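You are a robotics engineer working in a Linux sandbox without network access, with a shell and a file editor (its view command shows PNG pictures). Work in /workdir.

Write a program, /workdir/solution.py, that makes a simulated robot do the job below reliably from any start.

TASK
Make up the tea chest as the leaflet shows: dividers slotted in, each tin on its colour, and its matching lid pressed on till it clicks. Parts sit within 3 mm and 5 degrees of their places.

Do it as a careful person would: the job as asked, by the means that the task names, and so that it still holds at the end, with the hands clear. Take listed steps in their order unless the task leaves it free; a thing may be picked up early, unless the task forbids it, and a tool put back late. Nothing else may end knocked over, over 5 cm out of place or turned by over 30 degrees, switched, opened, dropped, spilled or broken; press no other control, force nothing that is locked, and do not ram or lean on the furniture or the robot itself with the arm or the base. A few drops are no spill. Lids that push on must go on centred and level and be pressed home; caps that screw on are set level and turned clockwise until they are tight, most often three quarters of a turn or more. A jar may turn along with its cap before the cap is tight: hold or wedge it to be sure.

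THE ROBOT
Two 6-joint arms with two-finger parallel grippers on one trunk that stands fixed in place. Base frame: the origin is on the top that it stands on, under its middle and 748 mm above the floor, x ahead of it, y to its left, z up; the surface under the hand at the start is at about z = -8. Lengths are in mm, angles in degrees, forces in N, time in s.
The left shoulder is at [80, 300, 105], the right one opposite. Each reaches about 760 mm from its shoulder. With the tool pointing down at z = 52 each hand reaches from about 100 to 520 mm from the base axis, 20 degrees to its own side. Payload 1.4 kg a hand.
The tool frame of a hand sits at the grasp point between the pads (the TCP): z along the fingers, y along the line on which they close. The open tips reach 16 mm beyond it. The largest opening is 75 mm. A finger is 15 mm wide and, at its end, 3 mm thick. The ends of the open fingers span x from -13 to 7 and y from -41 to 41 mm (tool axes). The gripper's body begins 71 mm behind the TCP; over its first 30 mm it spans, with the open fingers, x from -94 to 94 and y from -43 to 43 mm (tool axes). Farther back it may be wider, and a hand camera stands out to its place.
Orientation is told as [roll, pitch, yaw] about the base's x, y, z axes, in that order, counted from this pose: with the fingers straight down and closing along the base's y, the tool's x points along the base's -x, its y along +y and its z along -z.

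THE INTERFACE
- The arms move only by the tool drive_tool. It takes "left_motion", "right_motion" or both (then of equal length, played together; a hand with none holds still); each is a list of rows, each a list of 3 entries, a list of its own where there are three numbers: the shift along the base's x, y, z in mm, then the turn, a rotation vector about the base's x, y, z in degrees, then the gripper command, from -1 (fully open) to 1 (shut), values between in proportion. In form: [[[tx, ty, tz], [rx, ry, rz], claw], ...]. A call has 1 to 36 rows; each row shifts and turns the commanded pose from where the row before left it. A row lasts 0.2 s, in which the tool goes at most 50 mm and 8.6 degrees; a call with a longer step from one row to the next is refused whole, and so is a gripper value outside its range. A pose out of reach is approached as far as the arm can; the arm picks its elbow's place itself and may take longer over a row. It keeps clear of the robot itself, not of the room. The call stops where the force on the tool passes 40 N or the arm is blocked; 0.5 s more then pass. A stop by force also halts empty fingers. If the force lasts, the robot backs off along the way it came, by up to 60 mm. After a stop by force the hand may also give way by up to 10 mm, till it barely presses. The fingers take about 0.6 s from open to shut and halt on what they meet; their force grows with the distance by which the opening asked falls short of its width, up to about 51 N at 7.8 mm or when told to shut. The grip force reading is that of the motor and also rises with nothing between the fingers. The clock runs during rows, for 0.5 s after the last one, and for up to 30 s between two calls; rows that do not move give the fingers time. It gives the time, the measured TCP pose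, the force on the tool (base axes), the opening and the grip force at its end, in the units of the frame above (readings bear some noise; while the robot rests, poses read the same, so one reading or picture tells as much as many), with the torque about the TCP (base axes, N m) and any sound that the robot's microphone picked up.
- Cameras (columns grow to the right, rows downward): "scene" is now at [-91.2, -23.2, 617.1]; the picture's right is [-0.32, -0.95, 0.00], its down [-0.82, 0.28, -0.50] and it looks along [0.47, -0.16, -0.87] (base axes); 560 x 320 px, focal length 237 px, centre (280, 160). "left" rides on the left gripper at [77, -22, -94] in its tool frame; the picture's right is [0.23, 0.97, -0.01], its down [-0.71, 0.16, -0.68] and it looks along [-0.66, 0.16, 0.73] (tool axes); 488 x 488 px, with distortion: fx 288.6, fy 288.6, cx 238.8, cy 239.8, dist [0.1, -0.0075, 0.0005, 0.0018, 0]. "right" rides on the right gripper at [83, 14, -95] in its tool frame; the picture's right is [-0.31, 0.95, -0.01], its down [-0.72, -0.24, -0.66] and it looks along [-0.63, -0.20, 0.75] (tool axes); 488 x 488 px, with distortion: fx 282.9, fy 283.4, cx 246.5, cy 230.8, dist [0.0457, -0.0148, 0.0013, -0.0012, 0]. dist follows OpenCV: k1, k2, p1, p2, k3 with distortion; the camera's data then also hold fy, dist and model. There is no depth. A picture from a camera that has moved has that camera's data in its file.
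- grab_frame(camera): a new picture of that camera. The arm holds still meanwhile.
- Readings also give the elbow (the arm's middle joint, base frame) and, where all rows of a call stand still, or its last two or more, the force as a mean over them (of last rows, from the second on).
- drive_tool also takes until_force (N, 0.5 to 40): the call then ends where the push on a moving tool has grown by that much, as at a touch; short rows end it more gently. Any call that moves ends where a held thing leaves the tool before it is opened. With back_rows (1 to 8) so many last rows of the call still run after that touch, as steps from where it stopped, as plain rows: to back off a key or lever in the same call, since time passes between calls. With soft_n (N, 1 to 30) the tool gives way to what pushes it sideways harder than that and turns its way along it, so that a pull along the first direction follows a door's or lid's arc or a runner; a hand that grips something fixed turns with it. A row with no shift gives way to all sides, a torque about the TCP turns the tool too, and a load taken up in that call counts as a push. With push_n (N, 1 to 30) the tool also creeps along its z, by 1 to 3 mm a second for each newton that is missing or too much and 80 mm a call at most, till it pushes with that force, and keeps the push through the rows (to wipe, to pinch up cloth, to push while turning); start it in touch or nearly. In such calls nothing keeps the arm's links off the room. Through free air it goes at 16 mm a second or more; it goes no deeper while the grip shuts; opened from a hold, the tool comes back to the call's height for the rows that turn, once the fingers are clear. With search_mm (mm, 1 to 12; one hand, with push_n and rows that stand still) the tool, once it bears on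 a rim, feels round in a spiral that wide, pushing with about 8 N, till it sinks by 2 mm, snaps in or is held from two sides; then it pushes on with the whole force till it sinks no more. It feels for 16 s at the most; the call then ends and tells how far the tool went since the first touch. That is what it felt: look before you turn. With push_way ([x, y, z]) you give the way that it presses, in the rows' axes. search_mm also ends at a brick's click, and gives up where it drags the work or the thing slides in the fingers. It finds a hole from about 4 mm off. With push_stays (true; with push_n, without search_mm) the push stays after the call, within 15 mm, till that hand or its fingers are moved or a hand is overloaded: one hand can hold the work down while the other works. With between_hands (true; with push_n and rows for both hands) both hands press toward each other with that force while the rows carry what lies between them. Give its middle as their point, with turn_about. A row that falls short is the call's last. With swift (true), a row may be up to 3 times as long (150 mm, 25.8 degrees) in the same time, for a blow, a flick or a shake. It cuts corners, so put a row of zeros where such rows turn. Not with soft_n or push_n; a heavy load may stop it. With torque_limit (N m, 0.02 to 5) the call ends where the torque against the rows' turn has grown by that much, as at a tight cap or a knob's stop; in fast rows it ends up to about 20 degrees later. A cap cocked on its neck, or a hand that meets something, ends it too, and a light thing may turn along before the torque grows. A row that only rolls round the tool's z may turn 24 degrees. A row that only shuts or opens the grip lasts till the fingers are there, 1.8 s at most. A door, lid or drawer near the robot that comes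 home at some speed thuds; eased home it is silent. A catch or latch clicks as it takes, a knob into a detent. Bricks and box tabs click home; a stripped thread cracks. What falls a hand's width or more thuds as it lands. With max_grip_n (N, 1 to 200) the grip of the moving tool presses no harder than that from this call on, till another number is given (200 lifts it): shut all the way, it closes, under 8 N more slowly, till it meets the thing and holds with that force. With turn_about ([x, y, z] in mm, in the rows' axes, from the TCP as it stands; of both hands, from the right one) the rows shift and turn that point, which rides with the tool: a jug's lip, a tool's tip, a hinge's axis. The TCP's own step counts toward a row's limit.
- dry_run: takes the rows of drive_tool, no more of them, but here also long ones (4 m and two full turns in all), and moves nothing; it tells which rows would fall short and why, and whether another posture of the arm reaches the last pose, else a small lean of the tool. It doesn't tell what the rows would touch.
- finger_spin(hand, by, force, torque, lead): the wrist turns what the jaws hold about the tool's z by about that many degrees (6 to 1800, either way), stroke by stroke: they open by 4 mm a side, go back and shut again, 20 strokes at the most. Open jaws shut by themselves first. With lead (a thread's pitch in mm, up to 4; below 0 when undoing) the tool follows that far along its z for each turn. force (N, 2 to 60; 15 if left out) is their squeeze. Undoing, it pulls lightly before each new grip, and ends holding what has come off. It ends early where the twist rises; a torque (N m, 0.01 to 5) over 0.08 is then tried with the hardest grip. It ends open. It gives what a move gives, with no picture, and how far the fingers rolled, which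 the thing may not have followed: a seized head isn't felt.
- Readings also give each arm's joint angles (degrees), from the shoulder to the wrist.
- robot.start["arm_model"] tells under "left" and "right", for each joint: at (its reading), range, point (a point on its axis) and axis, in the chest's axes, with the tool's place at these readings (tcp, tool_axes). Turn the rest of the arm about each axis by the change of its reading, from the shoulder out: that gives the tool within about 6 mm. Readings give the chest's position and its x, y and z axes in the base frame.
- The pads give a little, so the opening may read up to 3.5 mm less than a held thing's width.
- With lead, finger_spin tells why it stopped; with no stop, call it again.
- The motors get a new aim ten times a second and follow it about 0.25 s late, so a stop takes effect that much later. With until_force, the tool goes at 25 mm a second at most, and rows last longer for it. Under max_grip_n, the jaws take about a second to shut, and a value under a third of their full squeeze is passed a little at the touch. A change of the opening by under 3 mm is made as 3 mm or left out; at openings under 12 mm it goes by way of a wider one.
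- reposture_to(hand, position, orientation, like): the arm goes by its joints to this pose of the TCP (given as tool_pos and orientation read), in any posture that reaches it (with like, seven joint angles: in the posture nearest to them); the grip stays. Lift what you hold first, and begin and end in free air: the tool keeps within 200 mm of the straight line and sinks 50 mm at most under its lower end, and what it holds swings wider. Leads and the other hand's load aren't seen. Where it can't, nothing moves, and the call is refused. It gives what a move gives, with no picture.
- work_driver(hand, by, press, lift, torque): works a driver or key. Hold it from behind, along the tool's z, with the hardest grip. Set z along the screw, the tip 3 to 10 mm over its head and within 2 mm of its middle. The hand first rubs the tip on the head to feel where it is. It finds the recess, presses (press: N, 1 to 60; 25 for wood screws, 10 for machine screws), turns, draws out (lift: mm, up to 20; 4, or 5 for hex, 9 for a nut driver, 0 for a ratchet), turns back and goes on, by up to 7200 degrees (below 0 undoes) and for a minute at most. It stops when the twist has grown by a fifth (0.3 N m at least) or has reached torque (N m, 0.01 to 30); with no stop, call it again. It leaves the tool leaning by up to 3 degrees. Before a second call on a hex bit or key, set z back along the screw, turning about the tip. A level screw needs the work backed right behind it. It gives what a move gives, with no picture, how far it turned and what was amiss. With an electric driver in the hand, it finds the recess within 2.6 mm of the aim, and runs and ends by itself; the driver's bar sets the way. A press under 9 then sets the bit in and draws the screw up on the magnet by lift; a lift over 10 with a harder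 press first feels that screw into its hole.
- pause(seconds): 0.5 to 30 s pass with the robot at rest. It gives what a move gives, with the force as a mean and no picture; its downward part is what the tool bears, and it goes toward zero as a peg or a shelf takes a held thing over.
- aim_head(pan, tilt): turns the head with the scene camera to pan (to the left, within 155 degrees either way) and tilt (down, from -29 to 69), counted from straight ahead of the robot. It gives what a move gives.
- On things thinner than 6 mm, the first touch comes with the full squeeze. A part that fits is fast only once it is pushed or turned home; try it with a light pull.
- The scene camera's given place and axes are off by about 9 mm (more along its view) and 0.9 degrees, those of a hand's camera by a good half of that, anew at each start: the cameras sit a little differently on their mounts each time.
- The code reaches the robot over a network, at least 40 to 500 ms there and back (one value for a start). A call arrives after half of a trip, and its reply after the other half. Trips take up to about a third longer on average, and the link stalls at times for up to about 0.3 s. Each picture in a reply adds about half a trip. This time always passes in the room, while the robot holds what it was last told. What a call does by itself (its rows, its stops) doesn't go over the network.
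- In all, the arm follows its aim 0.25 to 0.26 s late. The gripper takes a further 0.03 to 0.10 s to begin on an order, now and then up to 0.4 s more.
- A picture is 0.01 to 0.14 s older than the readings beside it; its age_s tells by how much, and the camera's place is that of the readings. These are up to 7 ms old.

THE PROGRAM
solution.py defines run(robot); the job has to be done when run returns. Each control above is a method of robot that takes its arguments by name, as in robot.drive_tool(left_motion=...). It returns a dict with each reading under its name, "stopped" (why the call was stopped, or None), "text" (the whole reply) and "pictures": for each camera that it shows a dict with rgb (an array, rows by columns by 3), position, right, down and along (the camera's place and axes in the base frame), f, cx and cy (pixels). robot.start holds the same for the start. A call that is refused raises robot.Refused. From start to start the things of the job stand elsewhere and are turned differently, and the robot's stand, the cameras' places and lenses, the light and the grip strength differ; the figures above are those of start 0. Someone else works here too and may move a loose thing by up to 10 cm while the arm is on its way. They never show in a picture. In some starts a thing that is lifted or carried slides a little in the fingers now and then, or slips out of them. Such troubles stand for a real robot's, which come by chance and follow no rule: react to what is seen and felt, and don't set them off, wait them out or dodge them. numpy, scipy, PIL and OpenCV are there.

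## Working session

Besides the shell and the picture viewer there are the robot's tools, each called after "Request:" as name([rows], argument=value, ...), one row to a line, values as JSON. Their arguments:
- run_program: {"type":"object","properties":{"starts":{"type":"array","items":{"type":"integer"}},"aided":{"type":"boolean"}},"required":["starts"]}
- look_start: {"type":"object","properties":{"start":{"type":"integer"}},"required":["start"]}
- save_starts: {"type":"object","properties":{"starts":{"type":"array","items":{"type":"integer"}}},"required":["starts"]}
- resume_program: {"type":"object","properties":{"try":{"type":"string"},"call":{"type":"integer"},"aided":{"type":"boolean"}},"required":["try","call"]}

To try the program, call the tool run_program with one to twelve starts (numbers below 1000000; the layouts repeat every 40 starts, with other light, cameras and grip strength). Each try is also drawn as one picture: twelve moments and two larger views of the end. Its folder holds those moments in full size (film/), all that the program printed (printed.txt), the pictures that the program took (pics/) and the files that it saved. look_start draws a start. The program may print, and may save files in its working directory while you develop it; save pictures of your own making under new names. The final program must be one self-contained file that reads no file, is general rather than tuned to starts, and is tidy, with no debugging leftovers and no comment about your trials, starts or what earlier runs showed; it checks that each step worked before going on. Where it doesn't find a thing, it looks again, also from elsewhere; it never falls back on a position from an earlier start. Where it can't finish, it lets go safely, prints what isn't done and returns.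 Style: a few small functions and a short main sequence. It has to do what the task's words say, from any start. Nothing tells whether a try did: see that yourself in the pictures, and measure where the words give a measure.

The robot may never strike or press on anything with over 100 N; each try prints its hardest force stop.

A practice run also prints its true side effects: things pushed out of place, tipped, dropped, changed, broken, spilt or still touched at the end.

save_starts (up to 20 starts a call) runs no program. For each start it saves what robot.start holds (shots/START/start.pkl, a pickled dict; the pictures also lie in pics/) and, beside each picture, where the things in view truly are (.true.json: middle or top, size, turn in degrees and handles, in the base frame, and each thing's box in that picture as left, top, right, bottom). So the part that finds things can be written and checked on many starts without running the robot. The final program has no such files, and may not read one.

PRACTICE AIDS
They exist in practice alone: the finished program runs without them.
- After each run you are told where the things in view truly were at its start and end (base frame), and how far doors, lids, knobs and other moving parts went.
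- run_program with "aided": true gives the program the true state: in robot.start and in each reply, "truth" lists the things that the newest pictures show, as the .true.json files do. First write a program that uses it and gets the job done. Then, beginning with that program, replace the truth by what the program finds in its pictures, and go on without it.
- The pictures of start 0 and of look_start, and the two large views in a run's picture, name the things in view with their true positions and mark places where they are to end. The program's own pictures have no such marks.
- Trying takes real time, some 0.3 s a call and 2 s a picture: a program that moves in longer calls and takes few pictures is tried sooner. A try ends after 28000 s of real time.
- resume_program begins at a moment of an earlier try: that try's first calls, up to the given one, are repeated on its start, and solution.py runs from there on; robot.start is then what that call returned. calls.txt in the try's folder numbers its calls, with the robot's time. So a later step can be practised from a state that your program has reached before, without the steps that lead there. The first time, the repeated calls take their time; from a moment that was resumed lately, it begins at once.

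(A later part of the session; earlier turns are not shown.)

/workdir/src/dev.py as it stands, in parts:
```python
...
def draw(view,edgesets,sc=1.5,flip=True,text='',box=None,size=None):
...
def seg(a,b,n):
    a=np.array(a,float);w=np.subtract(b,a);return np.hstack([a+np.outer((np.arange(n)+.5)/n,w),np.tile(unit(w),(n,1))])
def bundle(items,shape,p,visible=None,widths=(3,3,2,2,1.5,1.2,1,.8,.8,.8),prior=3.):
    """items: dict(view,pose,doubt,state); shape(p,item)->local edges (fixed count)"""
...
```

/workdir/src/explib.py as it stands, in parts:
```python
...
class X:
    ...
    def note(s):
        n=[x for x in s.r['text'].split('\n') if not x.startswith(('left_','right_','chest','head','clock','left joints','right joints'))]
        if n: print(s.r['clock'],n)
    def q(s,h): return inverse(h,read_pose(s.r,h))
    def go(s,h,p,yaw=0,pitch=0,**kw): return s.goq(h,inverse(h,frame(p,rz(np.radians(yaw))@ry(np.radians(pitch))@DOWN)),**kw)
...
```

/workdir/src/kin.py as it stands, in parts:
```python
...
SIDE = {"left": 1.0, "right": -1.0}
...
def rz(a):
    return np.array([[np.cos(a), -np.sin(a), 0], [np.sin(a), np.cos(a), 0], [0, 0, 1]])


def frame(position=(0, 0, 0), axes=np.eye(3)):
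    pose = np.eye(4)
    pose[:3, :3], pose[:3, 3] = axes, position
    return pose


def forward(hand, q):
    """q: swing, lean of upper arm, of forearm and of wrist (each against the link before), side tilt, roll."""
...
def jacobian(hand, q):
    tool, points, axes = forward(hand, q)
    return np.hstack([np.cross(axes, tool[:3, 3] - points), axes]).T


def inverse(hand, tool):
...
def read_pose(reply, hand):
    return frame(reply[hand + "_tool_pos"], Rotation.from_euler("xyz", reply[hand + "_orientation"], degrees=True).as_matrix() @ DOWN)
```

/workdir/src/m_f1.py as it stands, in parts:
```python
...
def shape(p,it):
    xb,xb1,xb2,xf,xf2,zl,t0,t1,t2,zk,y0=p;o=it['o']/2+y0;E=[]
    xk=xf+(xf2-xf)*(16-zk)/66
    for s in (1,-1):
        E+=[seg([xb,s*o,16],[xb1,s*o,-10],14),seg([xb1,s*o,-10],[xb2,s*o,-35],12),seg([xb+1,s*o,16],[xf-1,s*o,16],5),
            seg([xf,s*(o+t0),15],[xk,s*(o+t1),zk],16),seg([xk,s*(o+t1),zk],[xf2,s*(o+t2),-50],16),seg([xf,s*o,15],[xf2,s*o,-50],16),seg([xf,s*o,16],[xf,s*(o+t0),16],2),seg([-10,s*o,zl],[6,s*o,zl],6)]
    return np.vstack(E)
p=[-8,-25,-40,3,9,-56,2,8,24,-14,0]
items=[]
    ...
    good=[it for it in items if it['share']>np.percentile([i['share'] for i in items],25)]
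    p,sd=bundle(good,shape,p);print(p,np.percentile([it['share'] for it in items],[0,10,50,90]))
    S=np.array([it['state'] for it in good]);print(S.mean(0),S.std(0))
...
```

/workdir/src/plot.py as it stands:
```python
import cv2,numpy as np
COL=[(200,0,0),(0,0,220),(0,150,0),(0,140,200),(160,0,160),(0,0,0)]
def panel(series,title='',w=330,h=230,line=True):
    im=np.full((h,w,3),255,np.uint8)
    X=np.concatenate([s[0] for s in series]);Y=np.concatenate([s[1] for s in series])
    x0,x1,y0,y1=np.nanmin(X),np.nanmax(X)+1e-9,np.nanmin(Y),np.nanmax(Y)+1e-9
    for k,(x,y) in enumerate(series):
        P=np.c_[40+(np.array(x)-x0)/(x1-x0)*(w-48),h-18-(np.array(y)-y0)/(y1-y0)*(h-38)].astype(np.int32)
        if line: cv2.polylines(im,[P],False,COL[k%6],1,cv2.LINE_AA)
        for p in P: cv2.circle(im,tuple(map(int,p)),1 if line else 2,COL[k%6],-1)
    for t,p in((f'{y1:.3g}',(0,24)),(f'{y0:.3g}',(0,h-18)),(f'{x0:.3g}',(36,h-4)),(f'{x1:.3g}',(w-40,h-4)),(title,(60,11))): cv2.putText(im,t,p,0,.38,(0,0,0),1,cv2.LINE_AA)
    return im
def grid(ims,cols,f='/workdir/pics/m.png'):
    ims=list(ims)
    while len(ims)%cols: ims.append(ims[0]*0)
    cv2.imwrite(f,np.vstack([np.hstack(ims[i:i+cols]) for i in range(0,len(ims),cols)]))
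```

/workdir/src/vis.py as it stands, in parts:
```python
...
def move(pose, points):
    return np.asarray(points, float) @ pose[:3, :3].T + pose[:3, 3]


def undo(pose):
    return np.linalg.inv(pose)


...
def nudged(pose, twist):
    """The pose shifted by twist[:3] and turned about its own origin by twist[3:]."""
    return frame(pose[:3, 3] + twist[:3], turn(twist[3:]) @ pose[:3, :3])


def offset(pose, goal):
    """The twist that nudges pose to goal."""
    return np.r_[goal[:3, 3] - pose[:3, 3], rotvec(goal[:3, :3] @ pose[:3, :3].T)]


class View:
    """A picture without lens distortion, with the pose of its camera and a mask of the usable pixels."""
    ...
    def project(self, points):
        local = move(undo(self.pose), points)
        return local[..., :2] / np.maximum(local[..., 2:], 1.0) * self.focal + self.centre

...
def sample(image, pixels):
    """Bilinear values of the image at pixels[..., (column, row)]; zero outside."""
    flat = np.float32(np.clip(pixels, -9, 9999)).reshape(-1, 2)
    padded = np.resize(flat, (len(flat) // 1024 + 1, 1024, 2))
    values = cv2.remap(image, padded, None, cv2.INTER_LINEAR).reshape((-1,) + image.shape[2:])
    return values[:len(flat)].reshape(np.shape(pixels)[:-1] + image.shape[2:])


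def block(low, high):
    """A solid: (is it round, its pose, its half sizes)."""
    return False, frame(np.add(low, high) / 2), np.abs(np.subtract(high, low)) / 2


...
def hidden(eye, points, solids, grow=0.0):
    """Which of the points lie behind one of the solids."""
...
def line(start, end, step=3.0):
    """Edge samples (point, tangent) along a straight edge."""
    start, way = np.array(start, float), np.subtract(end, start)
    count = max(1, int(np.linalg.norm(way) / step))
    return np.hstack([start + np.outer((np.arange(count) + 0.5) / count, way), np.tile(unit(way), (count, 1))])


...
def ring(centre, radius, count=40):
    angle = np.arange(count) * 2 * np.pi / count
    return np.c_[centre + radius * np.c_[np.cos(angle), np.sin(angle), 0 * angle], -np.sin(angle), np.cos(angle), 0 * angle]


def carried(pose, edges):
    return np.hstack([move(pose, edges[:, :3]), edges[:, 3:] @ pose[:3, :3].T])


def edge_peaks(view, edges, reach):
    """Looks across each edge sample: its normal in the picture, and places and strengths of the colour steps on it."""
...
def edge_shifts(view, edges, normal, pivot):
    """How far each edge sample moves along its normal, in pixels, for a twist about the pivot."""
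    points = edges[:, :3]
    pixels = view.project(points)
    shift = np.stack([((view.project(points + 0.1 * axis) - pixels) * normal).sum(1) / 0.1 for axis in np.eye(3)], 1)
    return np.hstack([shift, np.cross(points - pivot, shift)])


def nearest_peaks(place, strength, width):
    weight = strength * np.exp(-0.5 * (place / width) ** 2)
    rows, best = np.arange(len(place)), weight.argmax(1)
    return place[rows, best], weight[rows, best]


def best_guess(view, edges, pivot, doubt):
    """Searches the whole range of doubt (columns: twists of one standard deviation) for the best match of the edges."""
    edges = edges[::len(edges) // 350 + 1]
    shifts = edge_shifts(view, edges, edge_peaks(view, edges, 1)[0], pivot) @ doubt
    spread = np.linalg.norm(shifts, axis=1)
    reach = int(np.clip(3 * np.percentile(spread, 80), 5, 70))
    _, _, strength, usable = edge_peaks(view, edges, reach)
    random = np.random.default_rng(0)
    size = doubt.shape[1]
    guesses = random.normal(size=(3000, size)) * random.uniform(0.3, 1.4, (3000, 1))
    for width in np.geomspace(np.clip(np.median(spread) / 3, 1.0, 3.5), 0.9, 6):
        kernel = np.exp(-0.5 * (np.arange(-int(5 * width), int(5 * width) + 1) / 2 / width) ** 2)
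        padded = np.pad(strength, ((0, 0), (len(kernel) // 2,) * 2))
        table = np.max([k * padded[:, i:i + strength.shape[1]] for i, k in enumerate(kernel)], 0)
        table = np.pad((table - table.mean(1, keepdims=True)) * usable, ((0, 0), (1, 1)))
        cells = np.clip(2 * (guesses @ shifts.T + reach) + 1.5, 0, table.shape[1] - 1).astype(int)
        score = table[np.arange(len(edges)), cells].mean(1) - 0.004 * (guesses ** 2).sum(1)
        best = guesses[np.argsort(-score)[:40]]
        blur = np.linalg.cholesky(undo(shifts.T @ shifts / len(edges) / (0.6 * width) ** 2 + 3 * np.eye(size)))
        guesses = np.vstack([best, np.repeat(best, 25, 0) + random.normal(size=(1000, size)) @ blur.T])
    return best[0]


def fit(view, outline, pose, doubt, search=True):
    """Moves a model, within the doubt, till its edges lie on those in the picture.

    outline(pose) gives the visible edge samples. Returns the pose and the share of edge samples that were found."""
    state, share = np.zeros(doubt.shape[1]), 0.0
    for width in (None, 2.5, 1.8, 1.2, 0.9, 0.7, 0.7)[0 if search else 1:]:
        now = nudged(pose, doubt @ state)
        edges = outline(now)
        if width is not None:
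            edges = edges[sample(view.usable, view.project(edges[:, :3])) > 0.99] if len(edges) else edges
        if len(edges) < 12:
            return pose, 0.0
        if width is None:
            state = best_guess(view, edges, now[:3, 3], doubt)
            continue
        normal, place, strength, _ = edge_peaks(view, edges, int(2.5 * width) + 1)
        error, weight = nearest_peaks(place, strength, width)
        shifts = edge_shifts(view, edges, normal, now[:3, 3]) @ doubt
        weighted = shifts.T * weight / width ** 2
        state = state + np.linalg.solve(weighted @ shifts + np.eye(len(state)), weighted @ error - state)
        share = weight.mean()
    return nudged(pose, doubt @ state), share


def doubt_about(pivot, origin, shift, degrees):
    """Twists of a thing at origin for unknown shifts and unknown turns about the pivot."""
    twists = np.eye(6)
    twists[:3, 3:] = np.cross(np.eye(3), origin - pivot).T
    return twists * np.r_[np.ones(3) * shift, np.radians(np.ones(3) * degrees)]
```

View /workdir/pics/m.png

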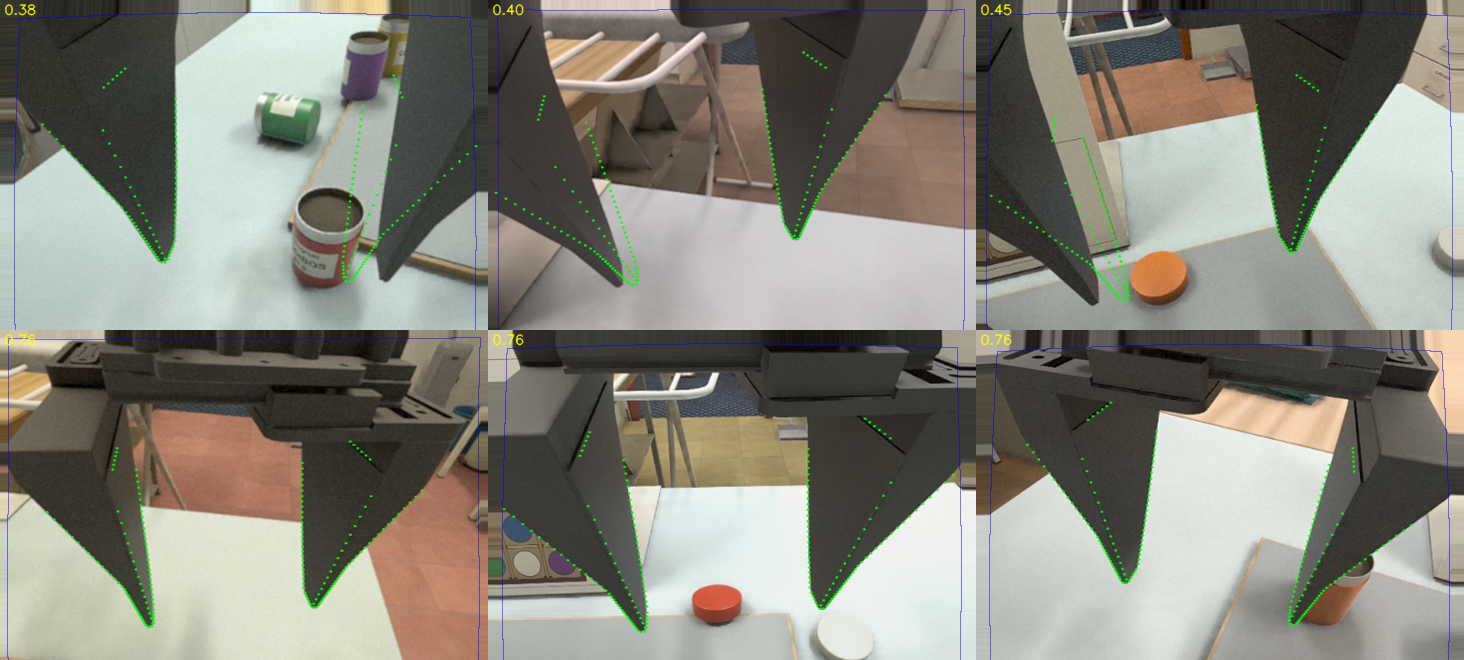

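```bash
cd /workdir/src; python3 - <<'EOF'
import re
s=open('vis.py').read()
s=s.replace('''def best_guess(view, edges, pivot, doubt):''','''def best_guess(view, edges, pivot, doubt, state, range_):''')
s=s.replace("spread = np.linalg.norm(shifts, axis=1)\n","spread = range_ * np.linalg.norm(shifts, axis=1)\n")
s=s.replace("random.uniform(0.3, 1.4, (3000, 1))","random.uniform(0.3, 1.4, (3000, 1)) * range_")
s=s.replace("0.004 * (guesses ** 2).sum(1)","0.004 * ((state + guesses) ** 2).sum(1)")
s=s.replace("    return best[0]\n","    return state + best[0]\n")
a=s.index("    state, share = np.zeros(doubt");b=s.index("def doubt_about")
s=s[:a]+'''    state, share = np.zeros(doubt.shape[1]), 0.0
    for range_ in (1.0, 0.3) if search else ():
        now = nudged(pose, doubt @ state)
        edges = outline(now)
        if len(edges) >= 12:
            state = best_guess(view, edges, now[:3, 3], doubt, state, range_)
    for width in (1.8, 1.3, 1.0, 0.8, 0.7, 0.7):
        now = nudged(pose, doubt @ state)
        edges = outline(now)
        edges = edges[sample(view.usable, view.project(edges[:, :3])) > 0.99] if len(edges) else edges
        if len(edges) < 12:
            return pose, 0.0
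        normal, place, strength, _ = edge_peaks(view, edges, int(2.5 * width) + 1)
        error, weight = nearest_peaks(place, strength, width)
        shifts = edge_shifts(view, edges, normal, now[:3, 3]) @ doubt
        weighted = shifts.T * weight / width ** 2
        state = state + np.linalg.solve(weighted @ shifts + np.eye(len(state)), weighted @ error - state)
        share = weight.mean()
    return nudged(pose, doubt @ state), share


'''+s[b:]
open('vis.py','w').write(s)
s=open('m_f1.py').read()
s=s.replace("p=[-8,-25,-40,3,9,-56,2,8,24,-14,0]","p=[-5.7,-25.4,-41.3,5.6,12,-56,3,6,17.4,-14,0]").replace("3.,.35","4.5,.5").replace("bundle(good,shape,p)","bundle(good,shape,p,widths=(6,6,4,3,2,1.5,1,.8,.8),prior=6.)")
open('m_f1.py','w').write(s)
EOF
python3 m_f1.py
```

```text
[ -5.8  -25.54 -41.48   5.52  11.95 -56.71   3.06   6.02  17.44 -14.16  -0.06] [0.39 0.7  0.77 0.81]
[-0.    0.31  0.1   0.1   0.04 -0.04] [0.91 0.79 1.16 1.58 0.79 0.52]
[ -5.63 -25.35 -41.31   5.68  12.11 -56.8    3.05   6.01  17.42 -14.16  -0.1 ] [0.42 0.7  0.78 0.81]
[ 0.    0.33  0.1   0.11  0.03 -0.02] [0.92 0.77 1.14 1.58 0.82 0.55]
[ -5.64 -25.37 -41.32   5.66  12.07 -56.82   3.06   6.01  17.44 -14.08  -0.13] [0.41 0.7  0.78 0.81]
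[-0.    0.26  0.11  0.1   0.03 -0.01] [0.93 0.79 1.11 1.55 0.83 0.54]
[0.7  0.7  0.7  0.67 0.66 0.36 0.03 0.04 0.05 0.19 0.19]
```

View /workdir/pics/m.png

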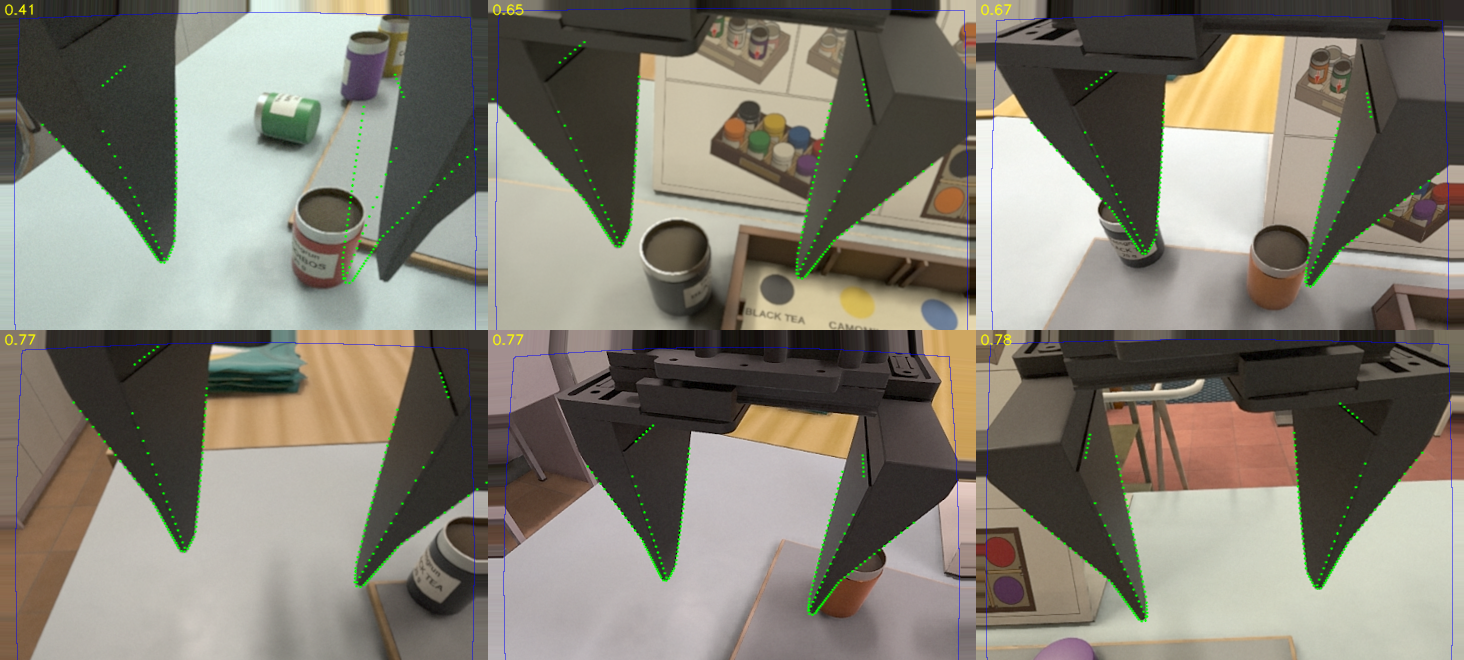

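```bash
cd /workdir/src; cat > grip.py <<'EOF'
from vis import *  #DEV


def finger_edges(opening):
    """The outline of both fingers as their camera sees it, in the tool frame."""
    path = np.array([[-41.3, 0, -35], [-25.4, 0, -10], [-5.6, 0, 16], [5.6, 0, 16], [5.6, 3, 15.5], [8.6, 6, -14], [12, 17.4, -50]])
    sides = [(path + [0, opening / 2, 0]) * [1, side, 1] for side in (1, -1)]
    return np.vstack([line(a, b, 2.0) for points in sides for a, b in zip(points, points[1:])])


def mask_gripper(view, tool, opening):
    """Marks the pixels that the hand's own fingers and body cover."""
    tip = np.array([[-25.4, 0, -10], [-5.6, 0, 16], [5.6, 0, 16], [5.6, 3, 16], [8.6, 6, -14], [8.6, 0, -14], [-5.6, 3, 16], [-27, 6, -14]])
    root = np.array([[-25.4, 0, -10], [8.6, 6, -13], [8.6, 0, -13], [-27, 6, -14], [-41.3, 0, -35], [-72, 0, -64],
                     [14, 24, -64], [14, 0, -64], [14, 24, -75], [-72, 24, -64]])
    parts = [(part + [0, opening / 2, 0]) * [1, side, 1] for part in (tip, root) for side in (1, -1)]
    parts.append(np.array([[x, y, z] for x in (-95, 0) for y in (-70, 70) for z in (-63, -130)]))
    covered = np.zeros(view.usable.shape, np.uint8)
    for part in parts:
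        cv2.fillConvexPoly(covered, cv2.convexHull(np.int32(view.project(move(tool, part)).round())), 1)
    view.usable *= 1 - cv2.dilate(covered, np.ones((7, 7), np.uint8))
EOF
cat > m_chest1.py <<'EOF'
from dev import *
from grip import *
def mount(pic,r,h):
    v=View(pic);v.pose=undo(read_pose(r,h))@v.pose;e=finger_edges(r[h+'_opening'])
    T,sh=fit(v,lambda T:carried(T,e),np.eye(4),doubt_about(v.pose[:3,3],np.zeros(3),6,.3))
    return undo(T)@v.pose,sh,v.pose
def solids(p):
    hw,hl,w,H,fl=p[:5]
    return [block([s*hw,-hl-w,-fl],[s*(hw+w),hl+w,H]) for s in(1,-1)]+[block([-hw-w,s*hl,-fl],[hw+w,s*(hl+w),H]) for s in(1,-1)]+[block([-hw,-hl,-fl],[hw,hl,0])]
def shape(p,it=None):
    hw,hl,w,H,fl,d0,d1,r,py=p
    E=[]
    for a,b,z in ((hw,hl,H),(hw+w,hl+w,H),(hw+w,hl+w,-fl),(hw,hl,0)):
        for s in(1,-1): E+=[seg([s*a,-b,z],[s*a,b,z],50),seg([-a,s*b,z],[a,s*b,z],25)]
    for x in(d0,d1):
        for y in(1.5,.5,-.5,-1.5): E.append(ring([x,y*57+py,0],r,24))
    return np.vstack(E)
p=[52.4,110.2,7.3,34,9,34.8,-22.2,10,0]
vis=lambda p,it,e,eye:~hidden(eye,e[:,:3],solids(p),-.1)
def outline(v,p):
    e=shape(p);S=solids(p)
    return lambda T:carried(T,e[~hidden(move(undo(T),v.pose[:3,3]),e[:,:3],S,-.1)])
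if __name__=='__main__':
  import time
  items=[]
  for s,c,y in ((6,[390,60,12],4),(8,[378,36,17],4),(17,[404,24,14],-2)):
    log=pickle.load(open(f'../runs/006_start{s}/log.pkl','rb'))
    for h in SIDE:
        Ls=[l for l in log if l[0]=='pic' and l[2]==h]
        R=[l for l in Ls if l[1]=='rnd']
        Ms=[mount(l[3]['pictures'][h],l[4],h) for l in R[:6]]
        print(s,h,*[f"{offset(m[2],m[0])[:3].round(1)}{m[1]:.2f}" for m in Ms])
        M=Ms[0][0]
        for l in Ls:
            v=View(l[3]['pictures'][h]);tool=read_pose(l[4],h);v.given=v.pose;v.pose=tool@M;mask_gripper(v,tool,l[4][h+'_opening'])
            T0=frame(c,rz(np.radians(y)));t=time.time()
            T,sh=fit(v,outline(v,p),T0,doubt_about(v.pose[:3,3],T0[:3,3],7,2))
            items.append(dict(view=v,pose=T,doubt=doubt_about(T[:3,3],T[:3,3],10,5),state=np.zeros(6),share=sh,s=s,h=h,tag=l[1],r=l[4],tool=tool,M=M))
  print(time.time()-t,np.percentile([i['share'] for i in items],[0,5,10,25,50,90]))
  good=[i for i in items if i['tag']=='rnd' and i['share']>.3]
  for k in range(2): p,sd=bundle(good,shape,p,vis);print(p,sd)
  for it in items:
    v=it['view'];it['T'],it['share']=fit(v,outline(v,p),it['pose'],doubt_about(v.pose[:3,3],it['pose'][:3,3],5,2));it['edges']=outline(v,p)(it['T'])
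  print(np.percentile([i['share'] for i in items],[0,5,10,25,50,90]))
  pickle.dump([{k:(v if k!='view' else (v.pose,v.given)) for k,v in i.items()} for i in items],open('../pics/items.pkl','wb'))
  items.sort(key=lambda i:i['share'])
  grid([draw(it['view'],[it['edges']],1.2,text=f"{it['share']:.2f}") for it in items[1:2]+items[20::50]],3)
EOF
python3 m_chest1.py
```

```text
6 left [ 1.7 -1.9  3.2]0.78 [0.5 0.1 2.2]0.72 [-7.6  1.4 11.8]0.34 [ 2.1 -1.4  3.1]0.76 [ 0.1 -0.4  2.8]0.73 [-4.4  0.7  7.7]0.33
6 right [-8.8 -5.7  7.9]0.77 [-9.9 -7.2  6.5]0.75 [4.9 7.2 3. ]0.41 [-8.4 -5.7  7.8]0.81 [-9.9 -7.1  6.9]0.73 [ 9.6  8.4 -4.2]0.42
8 left [-2.5  1.9 -0.2]0.78 [-3.7  3.1 -0.2]0.66 [-2.1 -0.1 -1.3]0.52 [-2.5  2.4  0.2]0.75 [-5.1  3.1  1.1]0.60 [-6.7  1.4  5.5]0.41
8 right [0.2 1.  1.5]0.70 [-1.8 -0.1  1.6]0.63 [ 17.9   8.4 -20. ]0.40 [-0.2  1.4  1.3]0.81 [-1.3  0.3  1. ]0.62 [0.1 4.  1.4]0.49
17 left [ 3.5 -1.2 -9.1]0.77 [ 1.6  0.4 -9.6]0.76 [ 0.8 -2.2 -5.8]0.52 [ 3.4 -1.1 -9.2]0.82 [ 1.3 -0.  -9.5]0.73 [ 2.5 -3.  -8.9]0.52
17 right [ 4.4 -2.   0.2]0.74 [ 2.6 -3.2 -0.8]0.77 [ 8.3  0.  -6.9]0.51 [ 5.2 -2.  -0.1]0.79 [ 2.7 -3.4 -0.9]0.70 [ 6.3 -0.5 -4.6]0.49
0.07838749885559082 [0.35 0.41 0.42 0.44 0.47 0.51]
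[ 54.8  111.88   6.98  31.89  11.21  33.72 -23.3   12.18  -0.  ] [0.01 0.01 0.01 0.01 0.06 0.01 0.01 0.   0.01]
[ 54.81 111.88   6.99  31.87  11.55  33.71 -23.31  12.18   0.  ] [0.01 0.01 0.01 0.01 0.06 0.01 0.01 0.   0.01]
[0.61 0.71 0.75 0.77 0.78 0.82]
```

View /workdir/pics/m.png

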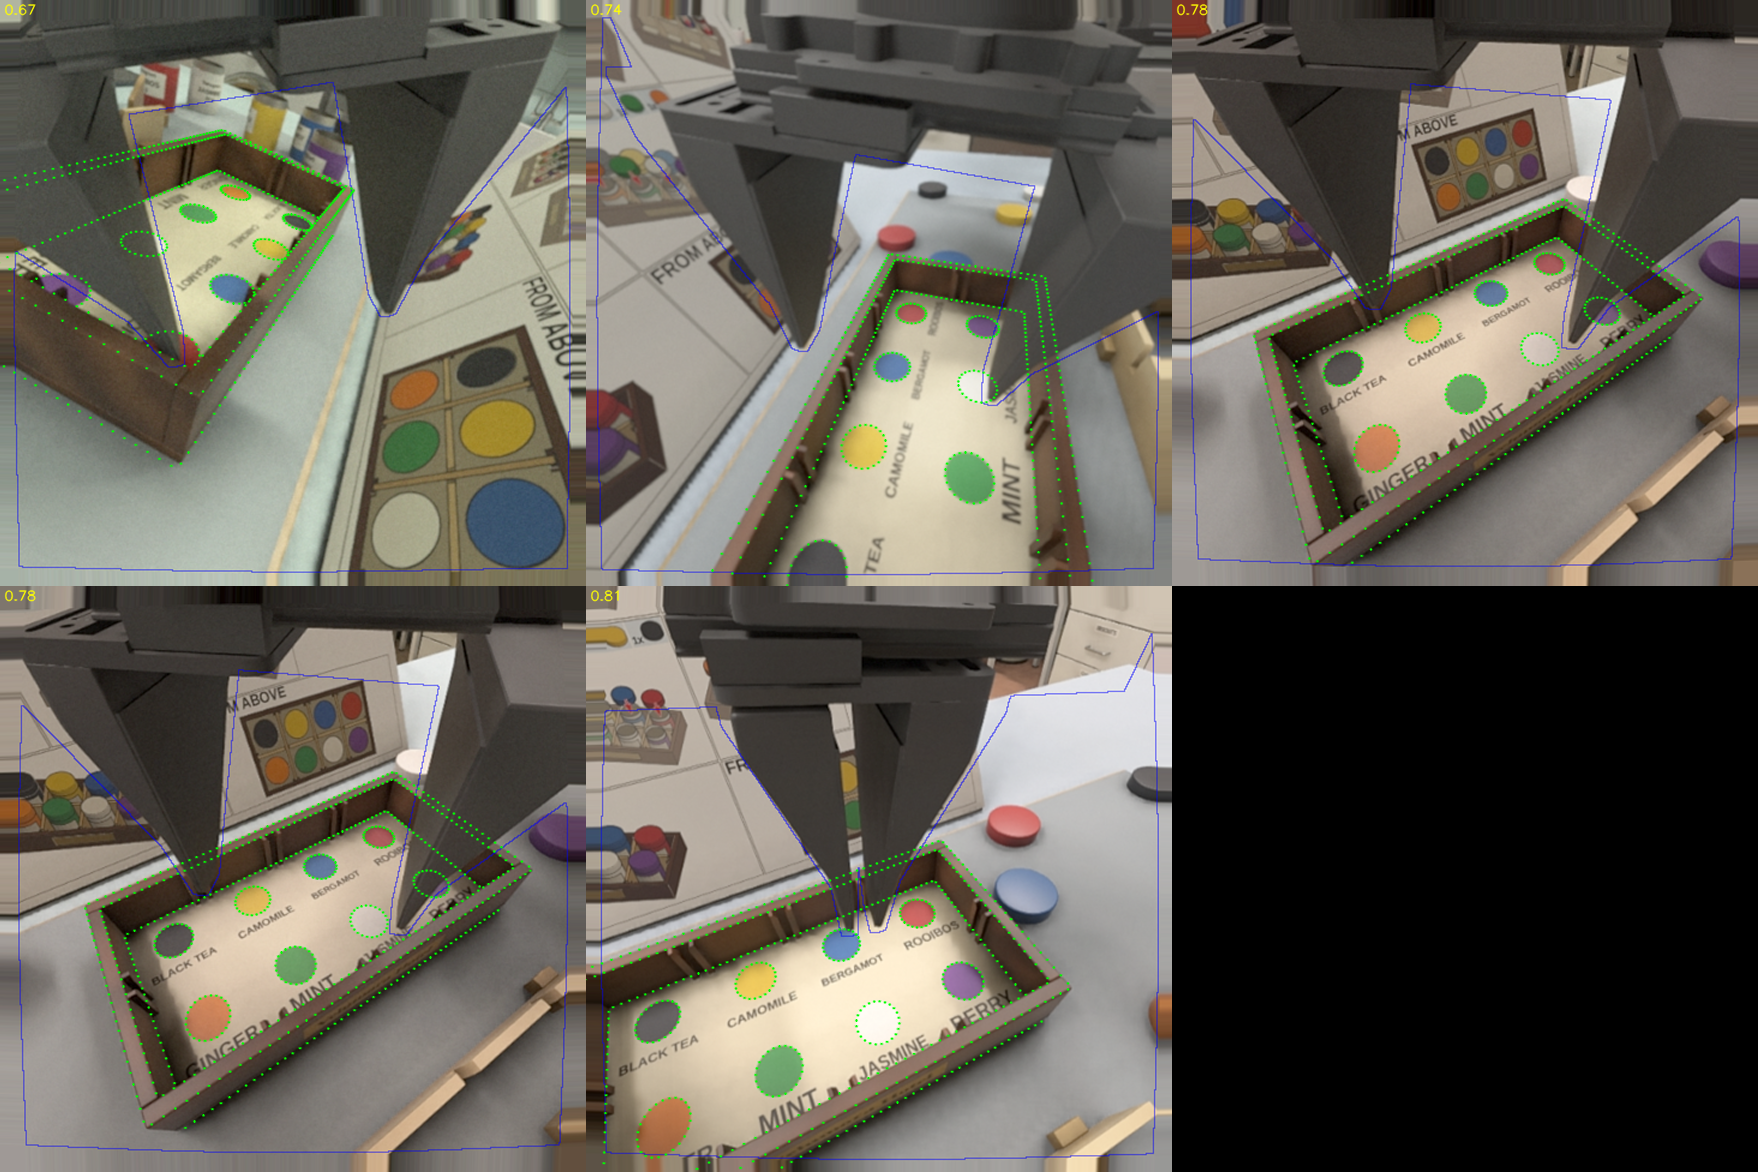

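```bash
cd /workdir/src; cat > m_kin1.py <<'EOF'
from dev import *
from scipy.optimize import least_squares
I=pickle.load(open('../pics/items.pkl','rb'))
SC={6:223/222,8:220/222,17:233/222}
def grav(h,q):
    T,P,A=forward(h,q)
    ms=[(1.4,(P[1]+P[2])/2,1),(1.0,(P[2]+P[3])/2,2),(.45,(P[3]+P[4])/2,3),(.4,P[4],4),(.7,P[4]+T[:3,2]*70,5)]
    return np.array([sum(A[j]@np.cross(c-P[j],[0,0,-9.81*m])/1000 for m,c,k in ms if k>=j) for j in range(6)])
ims=[]
for s in SC:
  for h in SIDE:
    its=[i for i in I if i['s']==s and i['h']==h and i['tag']]
    Q=[inverse(h,i['tool']) for i in its];G=[grav(h,q) for q in Q]
    obs=[]
    for i in its:
        C=undo(i['view'][0])@i['T'];C[:3,3]*=SC[s];obs.append(C)  # chest in camera
    def res(x,use):
        x=x*use
        ch=frame(x[:3]+its[0]['T'][:3,3],rz(x[3]));r=[]
        for i,q,g,C in zip(its,Q,G,obs):
            C=C.copy();C[:3,3]*=1+x[21]
            tool=forward(h,q+x[4:10]+np.r_[0,x[16:21]]*g)[0]
            r.append(offset(tool,ch@undo(C)@undo(nudged(i['M'],x[10:16])))*[1,1,1,172,172,172])
        return np.r_[np.ravel(r),x[4:10]*[300,15,15,15,15,15],x[10:13]/2,x[13:16]*57,x[16:21]*20]
    for name,use in (('none',[1]*4+[0]*18),('off',[1]*16+[0]*6),('off+g+s',[1]*22)):
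        o=least_squares(res,np.zeros(22),args=(np.array(use),));r=o.fun[:len(its)*6].reshape(-1,6)/[1,1,1,3,3,3]
        m=np.array([i['tag']=='rnd' for i in its])
        print(s,h,name,'rms',np.sqrt((r[m]**2).mean(0)),*(['off',np.degrees(o.x[4:10]),'mnt',o.x[10:13],np.degrees(o.x[13:16]),'flex',np.degrees(o.x[16:21]),round(o.x[21],3),'z',round(o.x[2]+its[0]['T'][2,3],1)] if name!='none' else []))
    if s==6 and h=='left':
        dq=np.array([np.degrees(np.linalg.solve(jacobian(h,q),e*[1,1,1,1/57.3,1/57.3,1/57.3])) for q,e in zip(Q,r)])
        for j in range(6):
            m=np.array([i['tag']==f'j{j}' for i in its]);ims.append(panel([(np.degrees(np.array(Q)[m,j]),dq[m,j])],f'true-read j{j}'))
        for j in range(6): ims.append(panel([(np.arange(len(dq)),dq[:,j])],f'j{j}'))
grid(ims,6)
EOF
python3 m_kin1.py
```

```text
6 left none rms [1.53 1.54 0.95 1.77 0.8  0.2 ]
6 left off rms [0.77 1.16 0.7  0.18 0.26 0.19] off [ 0.   -0.72  0.67  1.6  -0.15  1.31] mnt [ 0.18 -1.17 -1.53] [-0.86  0.02  0.71] flex [0. 0. 0. 0. 0.] 0.0 z 14.7
6 left off+g+s rms [0.84 1.05 0.6  0.13 0.21 0.18] off [ 0.   -1.25  2.05  1.5  -0.1   1.33] mnt [ 0.09 -1.11  1.4 ] [-0.91  0.04  0.69] flex [ 0.04 -0.23  1.43  1.48  0.  ] -0.003 z 12.5
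6 right none rms [1.98 1.02 1.44 3.32 0.56 0.22]
6 right off rms [0.85 0.98 0.71 0.13 0.27 0.14] off [-0.   -0.03 -0.05  2.31  1.39 -1.32] mnt [-1.53  0.56  0.14] [ 0.93  0.39 -0.53] flex [0. 0. 0. 0. 0.] 0.0 z 12.7
6 right off+g+s rms [0.82 0.84 0.69 0.13 0.26 0.14] off [-0.   -1.46 -1.46  2.44  1.47 -1.06] mnt [0.09 0.87 0.18] [ 0.91  0.43 -0.54] flex [0.09 0.33 0.19 1.21 0.  ] 0.013 z 12.2
8 left none rms [1.79 1.42 1.48 3.05 2.04 0.21]
8 left off rms [0.82 0.86 0.94 0.14 0.21 0.19] off [-0.   -1.13  0.73  3.68 -0.41  1.21] mnt [-0.83 -0.76 -2.89] [-0.62  0.28  0.52] flex [0. 0. 0. 0. 0.] 0.0 z 24.0
8 left off+g+s rms [0.74 0.78 0.93 0.13 0.21 0.19] off [-0.   -1.49 -0.61  3.32 -0.4   1.25] mnt [ 0.   -0.83 -1.17] [-0.63  0.32  0.52] flex [0.05 0.3  0.59 1.56 0.  ] 0.008 z 19.5
8 right none rms [1.16 1.33 1.14 2.93 0.79 0.2 ]
8 right off rms [0.8  0.86 0.77 0.13 0.22 0.18] off [-0.   -0.02  0.09  2.54  0.8   0.86] mnt [-0.6   0.78  0.19] [ 0.91 -0.1  -0.45] flex [0. 0. 0. 0. 0.] 0.0 z 19.7
8 right off+g+s rms [0.76 0.78 0.76 0.12 0.2  0.19] off [ 0.   -0.97 -0.22  2.37  0.78  0.9 ] mnt [0.68 0.94 0.97] [ 0.95 -0.04 -0.43] flex [0.06 0.13 0.4  1.23 0.  ] 0.01 z 17.7
17 left none rms [0.8  0.72 0.71 0.74 1.91 0.19]
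17 left off rms [0.69 0.77 0.73 0.13 0.16 0.19] off [ 0.   -0.83 -0.08 -0.12 -1.19 -0.91] mnt [-0.2  -0.86  0.06] [-0.68 -0.02  0.42] flex [0. 0. 0. 0. 0.] 0.0 z 17.1
17 left off+g+s rms [0.59 0.65 0.63 0.12 0.17 0.18] off [ 0.   -2.82  0.75 -0.49 -1.15 -0.71] mnt [ 0.4  -0.94  1.08] [-0.71  0.04  0.44] flex [ 0.15 -0.01  0.74  0.54  0.  ] 0.006 z 15.2
17 right none rms [1.86 1.62 1.42 1.06 0.67 0.36]
17 right off rms [1.16 0.95 1.73 0.25 0.26 0.33] off [-0.    0.39  0.41 -0.49  1.13  2.02] mnt [-1.42  0.69 -1.26] [ 0.43 -0.05 -0.33] flex [0. 0. 0. 0. 0.] 0.0 z 8.9
17 right off+g+s rms [1.14 0.91 1.49 0.21 0.25 0.33] off [-0.   -0.73  4.73 -0.8   1.12  2.13] mnt [ 0.63  1.08 -0.46] [ 0.49 -0.07 -0.42] flex [ 0.03 -0.64  0.71  3.13  0.  ] 0.013 z 6.8
```

View /workdir/pics/m.png

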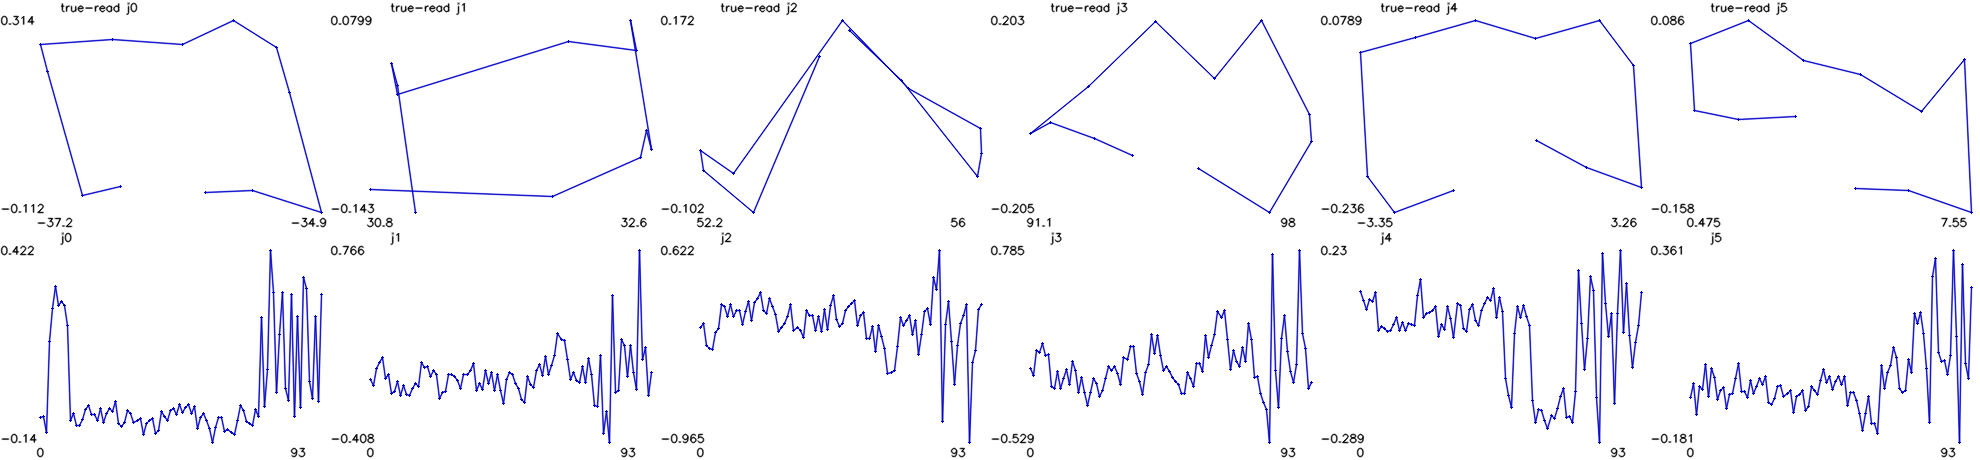

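```bash
cd /workdir; cat >> src/kin.py <<'EOF'


def read_joints(reply, hand):
    """The motor angles, sharpened by the tool position, which is given in finer steps."""
    a, side = np.array(reply[hand + "_joint angles"]), SIDE[hand]
    q = np.radians([-side * a[0], a[1], a[3] - 13.76, a[4] + 13.76, side * (90 - a[5]), -side * a[6]])
    lever = jacobian(hand, q)[:3]
    miss = reply[hand + "_tool_pos"] - forward(hand, q)[0][:3, 3]
    return q + lever.T @ np.linalg.solve(lever @ lever.T + 170.0 ** 2 * np.eye(3), miss)
EOF
sed -i "s/'left joints','right joints'/'left joints','right joints','stops so'/; s/def q(s,h): return inverse(h,read_pose(s.r,h))/def q(s,h): return read_joints(s.r,h)/" src/explib.py
cat > src/exp3.py <<'EOF'
def run(robot):
    x=X(robot); h='left'; rng=np.random.default_rng(0); out={}
    x.go(h,[330,70,110],-40); q0=x.cmd[h].copy(); W=np.radians([.5,1.6,1.2,1,1,1])
    def rec(k,*a): out.setdefault(k,[]).append((x.cmd[h].copy(),x.q(h),*a))
    for k in list(range(1,22))+list(range(20,-22,-1)):
        x.path(h,[q0+k*np.radians([.06,.16,.14,.12,.12,.12])*[1,-1,1,1,1,1]]*2); rec('ramp')
    for i in range(14):
        q=q0+rng.uniform(-1,1,6)*np.radians(1.5)
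        x.path(h,[q+W*[1,-1,1,1,-1,1]*a*(-1)**k for k,a in enumerate(np.linspace(2.0,.7,18))]+[q]*2); rec('dither')
    for i in range(14):
        q=q0+rng.uniform(-1,1,6)*np.radians(1.5)
        x.path(h,[q+W*[1,-1,1,1,-1,1]*a*(-1)**k for k,a in enumerate(np.linspace(1.6,.6,16)) for _ in (0,1)]+[q]*2); rec('dither2')
    for n in (1,2):
      for sg in (1,-1):
        for a in np.linspace(.8,2.0,13):
            b=x.q(h); x.path(h,[b]+[b+W*[1,-1,1,1,1,1]*a*sg]*n+[b]*2); rec(f'pulse{n}',b,a*sg)
    pickle.dump(out,open('out.pkl','wb'))
    T=forward(h,q0)[0]
    r=robot.reposture_to(hand=h,position=[330,70,110],orientation=[0,0,-40]); print(r['text'][:600],[l for l in r['text'].split('\n') if not l.startswith(('left_','right_'))])
    print(robot.dry_run(left_motion=[[[0,0,0],[0,0,0],1]]))
EOF
cat src/kin.py src/explib.py src/exp3.py > solution.py
```

```text
(no output)
```

Request:
run_program(starts=[8], aided=true)

```text
start 8: the program ran to its end; ended at 318 s after 146 calls; force stops 0; side effects: none; picture: runs/008_start8/film.png
truly, at the start (base frame, mm): long divider middle [263.0, 28.0, 28.0], turned 94.0 degrees; short divider middle [207.0, 161.0, 28.0], turned 94.0 degrees; short divider middle [216.0, 25.0, 28.0], turned 94.0 degrees; short divider middle [226.0, -112.0, 28.0], turned 94.0 degrees; black tea tin middle [313.0, 233.0, 37.0], turned -166.0 degrees; yellow tea tin middle [457.0, 445.0, 27.0], turned -88.0 degrees; blue tea tin middle [214.0, 276.0, 37.0], turned 106.0 degrees; red tea tin middle [403.0, 223.0, 37.0], turned 55.0 degrees; orange tea tin middle [287.0, 301.0, 37.0], turned -33.0 degrees; green tea tin middle [135.0, 216.0, 32.0], turned 104.0 degrees; white tea tin middle [409.0, 381.0, 37.0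], turned -87.0 degrees; black tin lid middle [467.0, -316.0, 15.0], turned 136.0 degrees; yellow tin lid middle [350.0, -267.0, 15.0], turned -152.0 degrees; blue tin lid middle [401.0, -123.0, 15.0], turned 155.0 degrees; red tin lid middle [469.0, -160.0, 15.0], turned -107.0 degrees; orange tin lid middle [289.0, -155.0, 15.0], turned -40.0 degrees
truly, at the end (base frame, mm): long divider middle [265.0, 28.0, 28.0], turned 94.0 degrees; short divider middle [208.0, 161.0, 28.0], turned 94.0 degrees; short divider middle [217.0, 25.0, 28.0], turned 94.0 degrees; short divider middle [227.0, -112.0, 28.0], turned 94.0 degrees; black tea tin middle [313.0, 233.0, 37.0], turned -166.0 degrees; yellow tea tin middle [457.0, 445.0, 27.0], turned -88.0 degrees; blue tea tin middle [215.0, 276.0, 37.0], turned 106.0 degrees; red tea tin middle [404.0, 222.0, 37.0], turned 55.0 degrees; orange tea tin middle [287.0, 301.0, 37.0], turned -33.0 degrees; green tea tin middle [135.0, 216.0, 32.0], turned 104.0 degrees; white tea tin middle [409.0, 381.0, 37.0], turned -87.0 degrees; purple tea tin middle [221.0, 436.0, 27.0], turned 37.0 degrees; black tin lid middle [467.0, -316.0, 15.0], turned 136.0 degrees; yellow tin lid middle [350.0, -267.0, 15.0], turned -152.0 degrees; blue tin lid middle [401.0, -123.0, 15.0], turned 155.0 degrees; red tin lid middle [469.0, -160.0, 15.0], turned -107.0 degrees
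tion: [-0.1,  ['clock: 317.8', 'chest position: [-0.1, 0.0, 105.0]', 'chest axes: [[1.0, 0.0, 0.0], [0.0, 1.0, 0.0], [0.0, 0.0, 1.0]]', 'head pan, tilt: [2.1, 55.1]']
{'stopped': None, 'text': 'every row is in reach', 'every row is in reach': '', 'truth': [{'name': 'long divider', 'centre': [265.0, 28.0, 28.0], 'size': [220.0, 5.0, 38.0], 'yaw': 94.0, 'tilt': 6, 'foot_top_z': [9.0, 47.0]}, {'name': 'short divider', 'centre': [208.0, 161.0, 28.0], 'size': [107.0, 5.0, 38.0], 'yaw': 94.0, 'tilt': 0, 'foot_top_z': [9.0, 47.0]}, {'name': 'short divider', 'centre': [217.0, 25.0, 28.0], 'size': [107.0, 5.0, 38.0], 'yaw': 94.0, 'tilt': 0, 'foot_top_z': [9.0, 47.0]}, {'name': 'short divider', 'centre': [227.0, -112.0, 28.0], 'size': [107.0, 5.0, 38.0], 'yaw': 94.0, 'tilt': 0, 'foot_top_z': [9.0, 47.0]}, {'name': 'black tea tin', 'centre': [313.0, 233.0, 37.0], 'size': [41.0, 41.0, 57.0], 'yaw': -166.0, 'tilt': 0, 'foot_top_z': [9.0, 66.0]}, {'name': 'yellow tea tin', 'centre': [457.0, 445.0, 27.0], 'size': [41.0, 41.0, 57.0], 'yaw': -88.0, 'tilt': 0, 'foot_top_z': [-1.0, 55.0]}, {'name': 'blue tea tin', 'centre': [215.0, 276.0, 37.0], 'size': [41.0, 41.0, 57.0], 'yaw': 106.0, 'tilt': 0, 'foot_top_z': [9.0, 66.0]}, {'name': 'red tea tin', 'centre': [404.0, 222.0, 37.0], 'size': [41.0, 41.0, 57.0], 'yaw': 55.0, 'tilt': 0, 'foot_top_z': [9.0, 66.0]}, {'name': 'orange tea tin', 'centre': [287.0, 301.0, 37.0], 'size': [41.0, 41.0, 57.0], 'yaw': -33.0, 'tilt': 0, 'foot_top_z': [9.0, 66.0]}, {'name': 'green tea tin', 'centre': [135.0, 216.0, 32.0], 'size': [41.0, 41.0, 57.0], 'yaw': 104.0, 'tilt': 19, 'foot_top_z': [-3.0, 66.0]}, {'name': 'white tea tin', 'centre': [409.0, 381.0, 37.0], 'size': [41.0, 41.0, 57.0], 'yaw': -87.0, 'tilt': 0, 'foot_top_z': [9.0, 66.0]}, {'name': 'black tin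 lid', 'centre': [467.0, -316.0, 15.0], 'size': [44.0, 44.0, 12.0], 'yaw': 136.0, 'tilt': 0, 'foot_top_z': [9.0, 21.0]}, {'name': 'yellow tin lid', 'centre': [350.0, -267.0, 15.0], 'size': [44.0, 44.0, 12.0], 'yaw': -152.0, 'tilt': 0, 'foot_top_z': [9.0, 21.0]}, {'name': 'blue tin lid', 'centre': [401.0, -123.0, 15.0], 'size': [44.0, 44.0, 12.0], 'yaw': 155.0, 'tilt': 0, 'foot_top_z': [9.0, 21.0]}, {'name': 'red tin lid', 'centre': [469.0, -160.0, 15.0], 'size': [44.0, 44.0, 12.0], 'yaw': -107.0, 'tilt': 0, 'foot_top_z': [9.0, 21.0]}, {'name': 'orange tin lid', 'centre': [289.0, -155.0, 15.0], 'size': [44.0, 44.0, 12.0], 'yaw': -41.0, 'tilt': 0, 'foot_top_z': [9.0, 21.0]}], 'pictures': {}}
```

```bash
cd /workdir/src; python3 - <<'EOF'
from dev import *
o=pickle.load(open(glob.glob('../runs/008*/out.pkl')[0],'rb'));ims=[];D=np.degrees
c,m=[D(np.array([r[i] for r in o['ramp']])) for i in(0,1)]
ims+=[panel([(c[:,j],m[:,j])],f'ramp j{j}') for j in range(6)]
for k in('dither','dither2'):
    e=D(np.array([r[1]-r[0] for r in o[k]]));print(k,e.mean(0),e.std(0))
W=np.array([.5,-1.6,1.2,1,1,1])
ims+=[panel([([r[3]*W[j] for r in o[k]],[D(r[1]-r[2])[j] for r in o[k]]) for k in('pulse1','pulse2')],f'pulse j{j}',line=False) for j in range(6)]
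grid(ims,6)
EOF
```

```text
dither [-0.11  0.05  0.29  0.01 -0.03 -0.01] [0.12 0.5  0.15 0.22 0.12 0.1 ]
dither2 [-0.02  0.05  0.49 -0.16  0.03 -0.03] [0.06 0.13 0.18 0.11 0.06 0.04]
```

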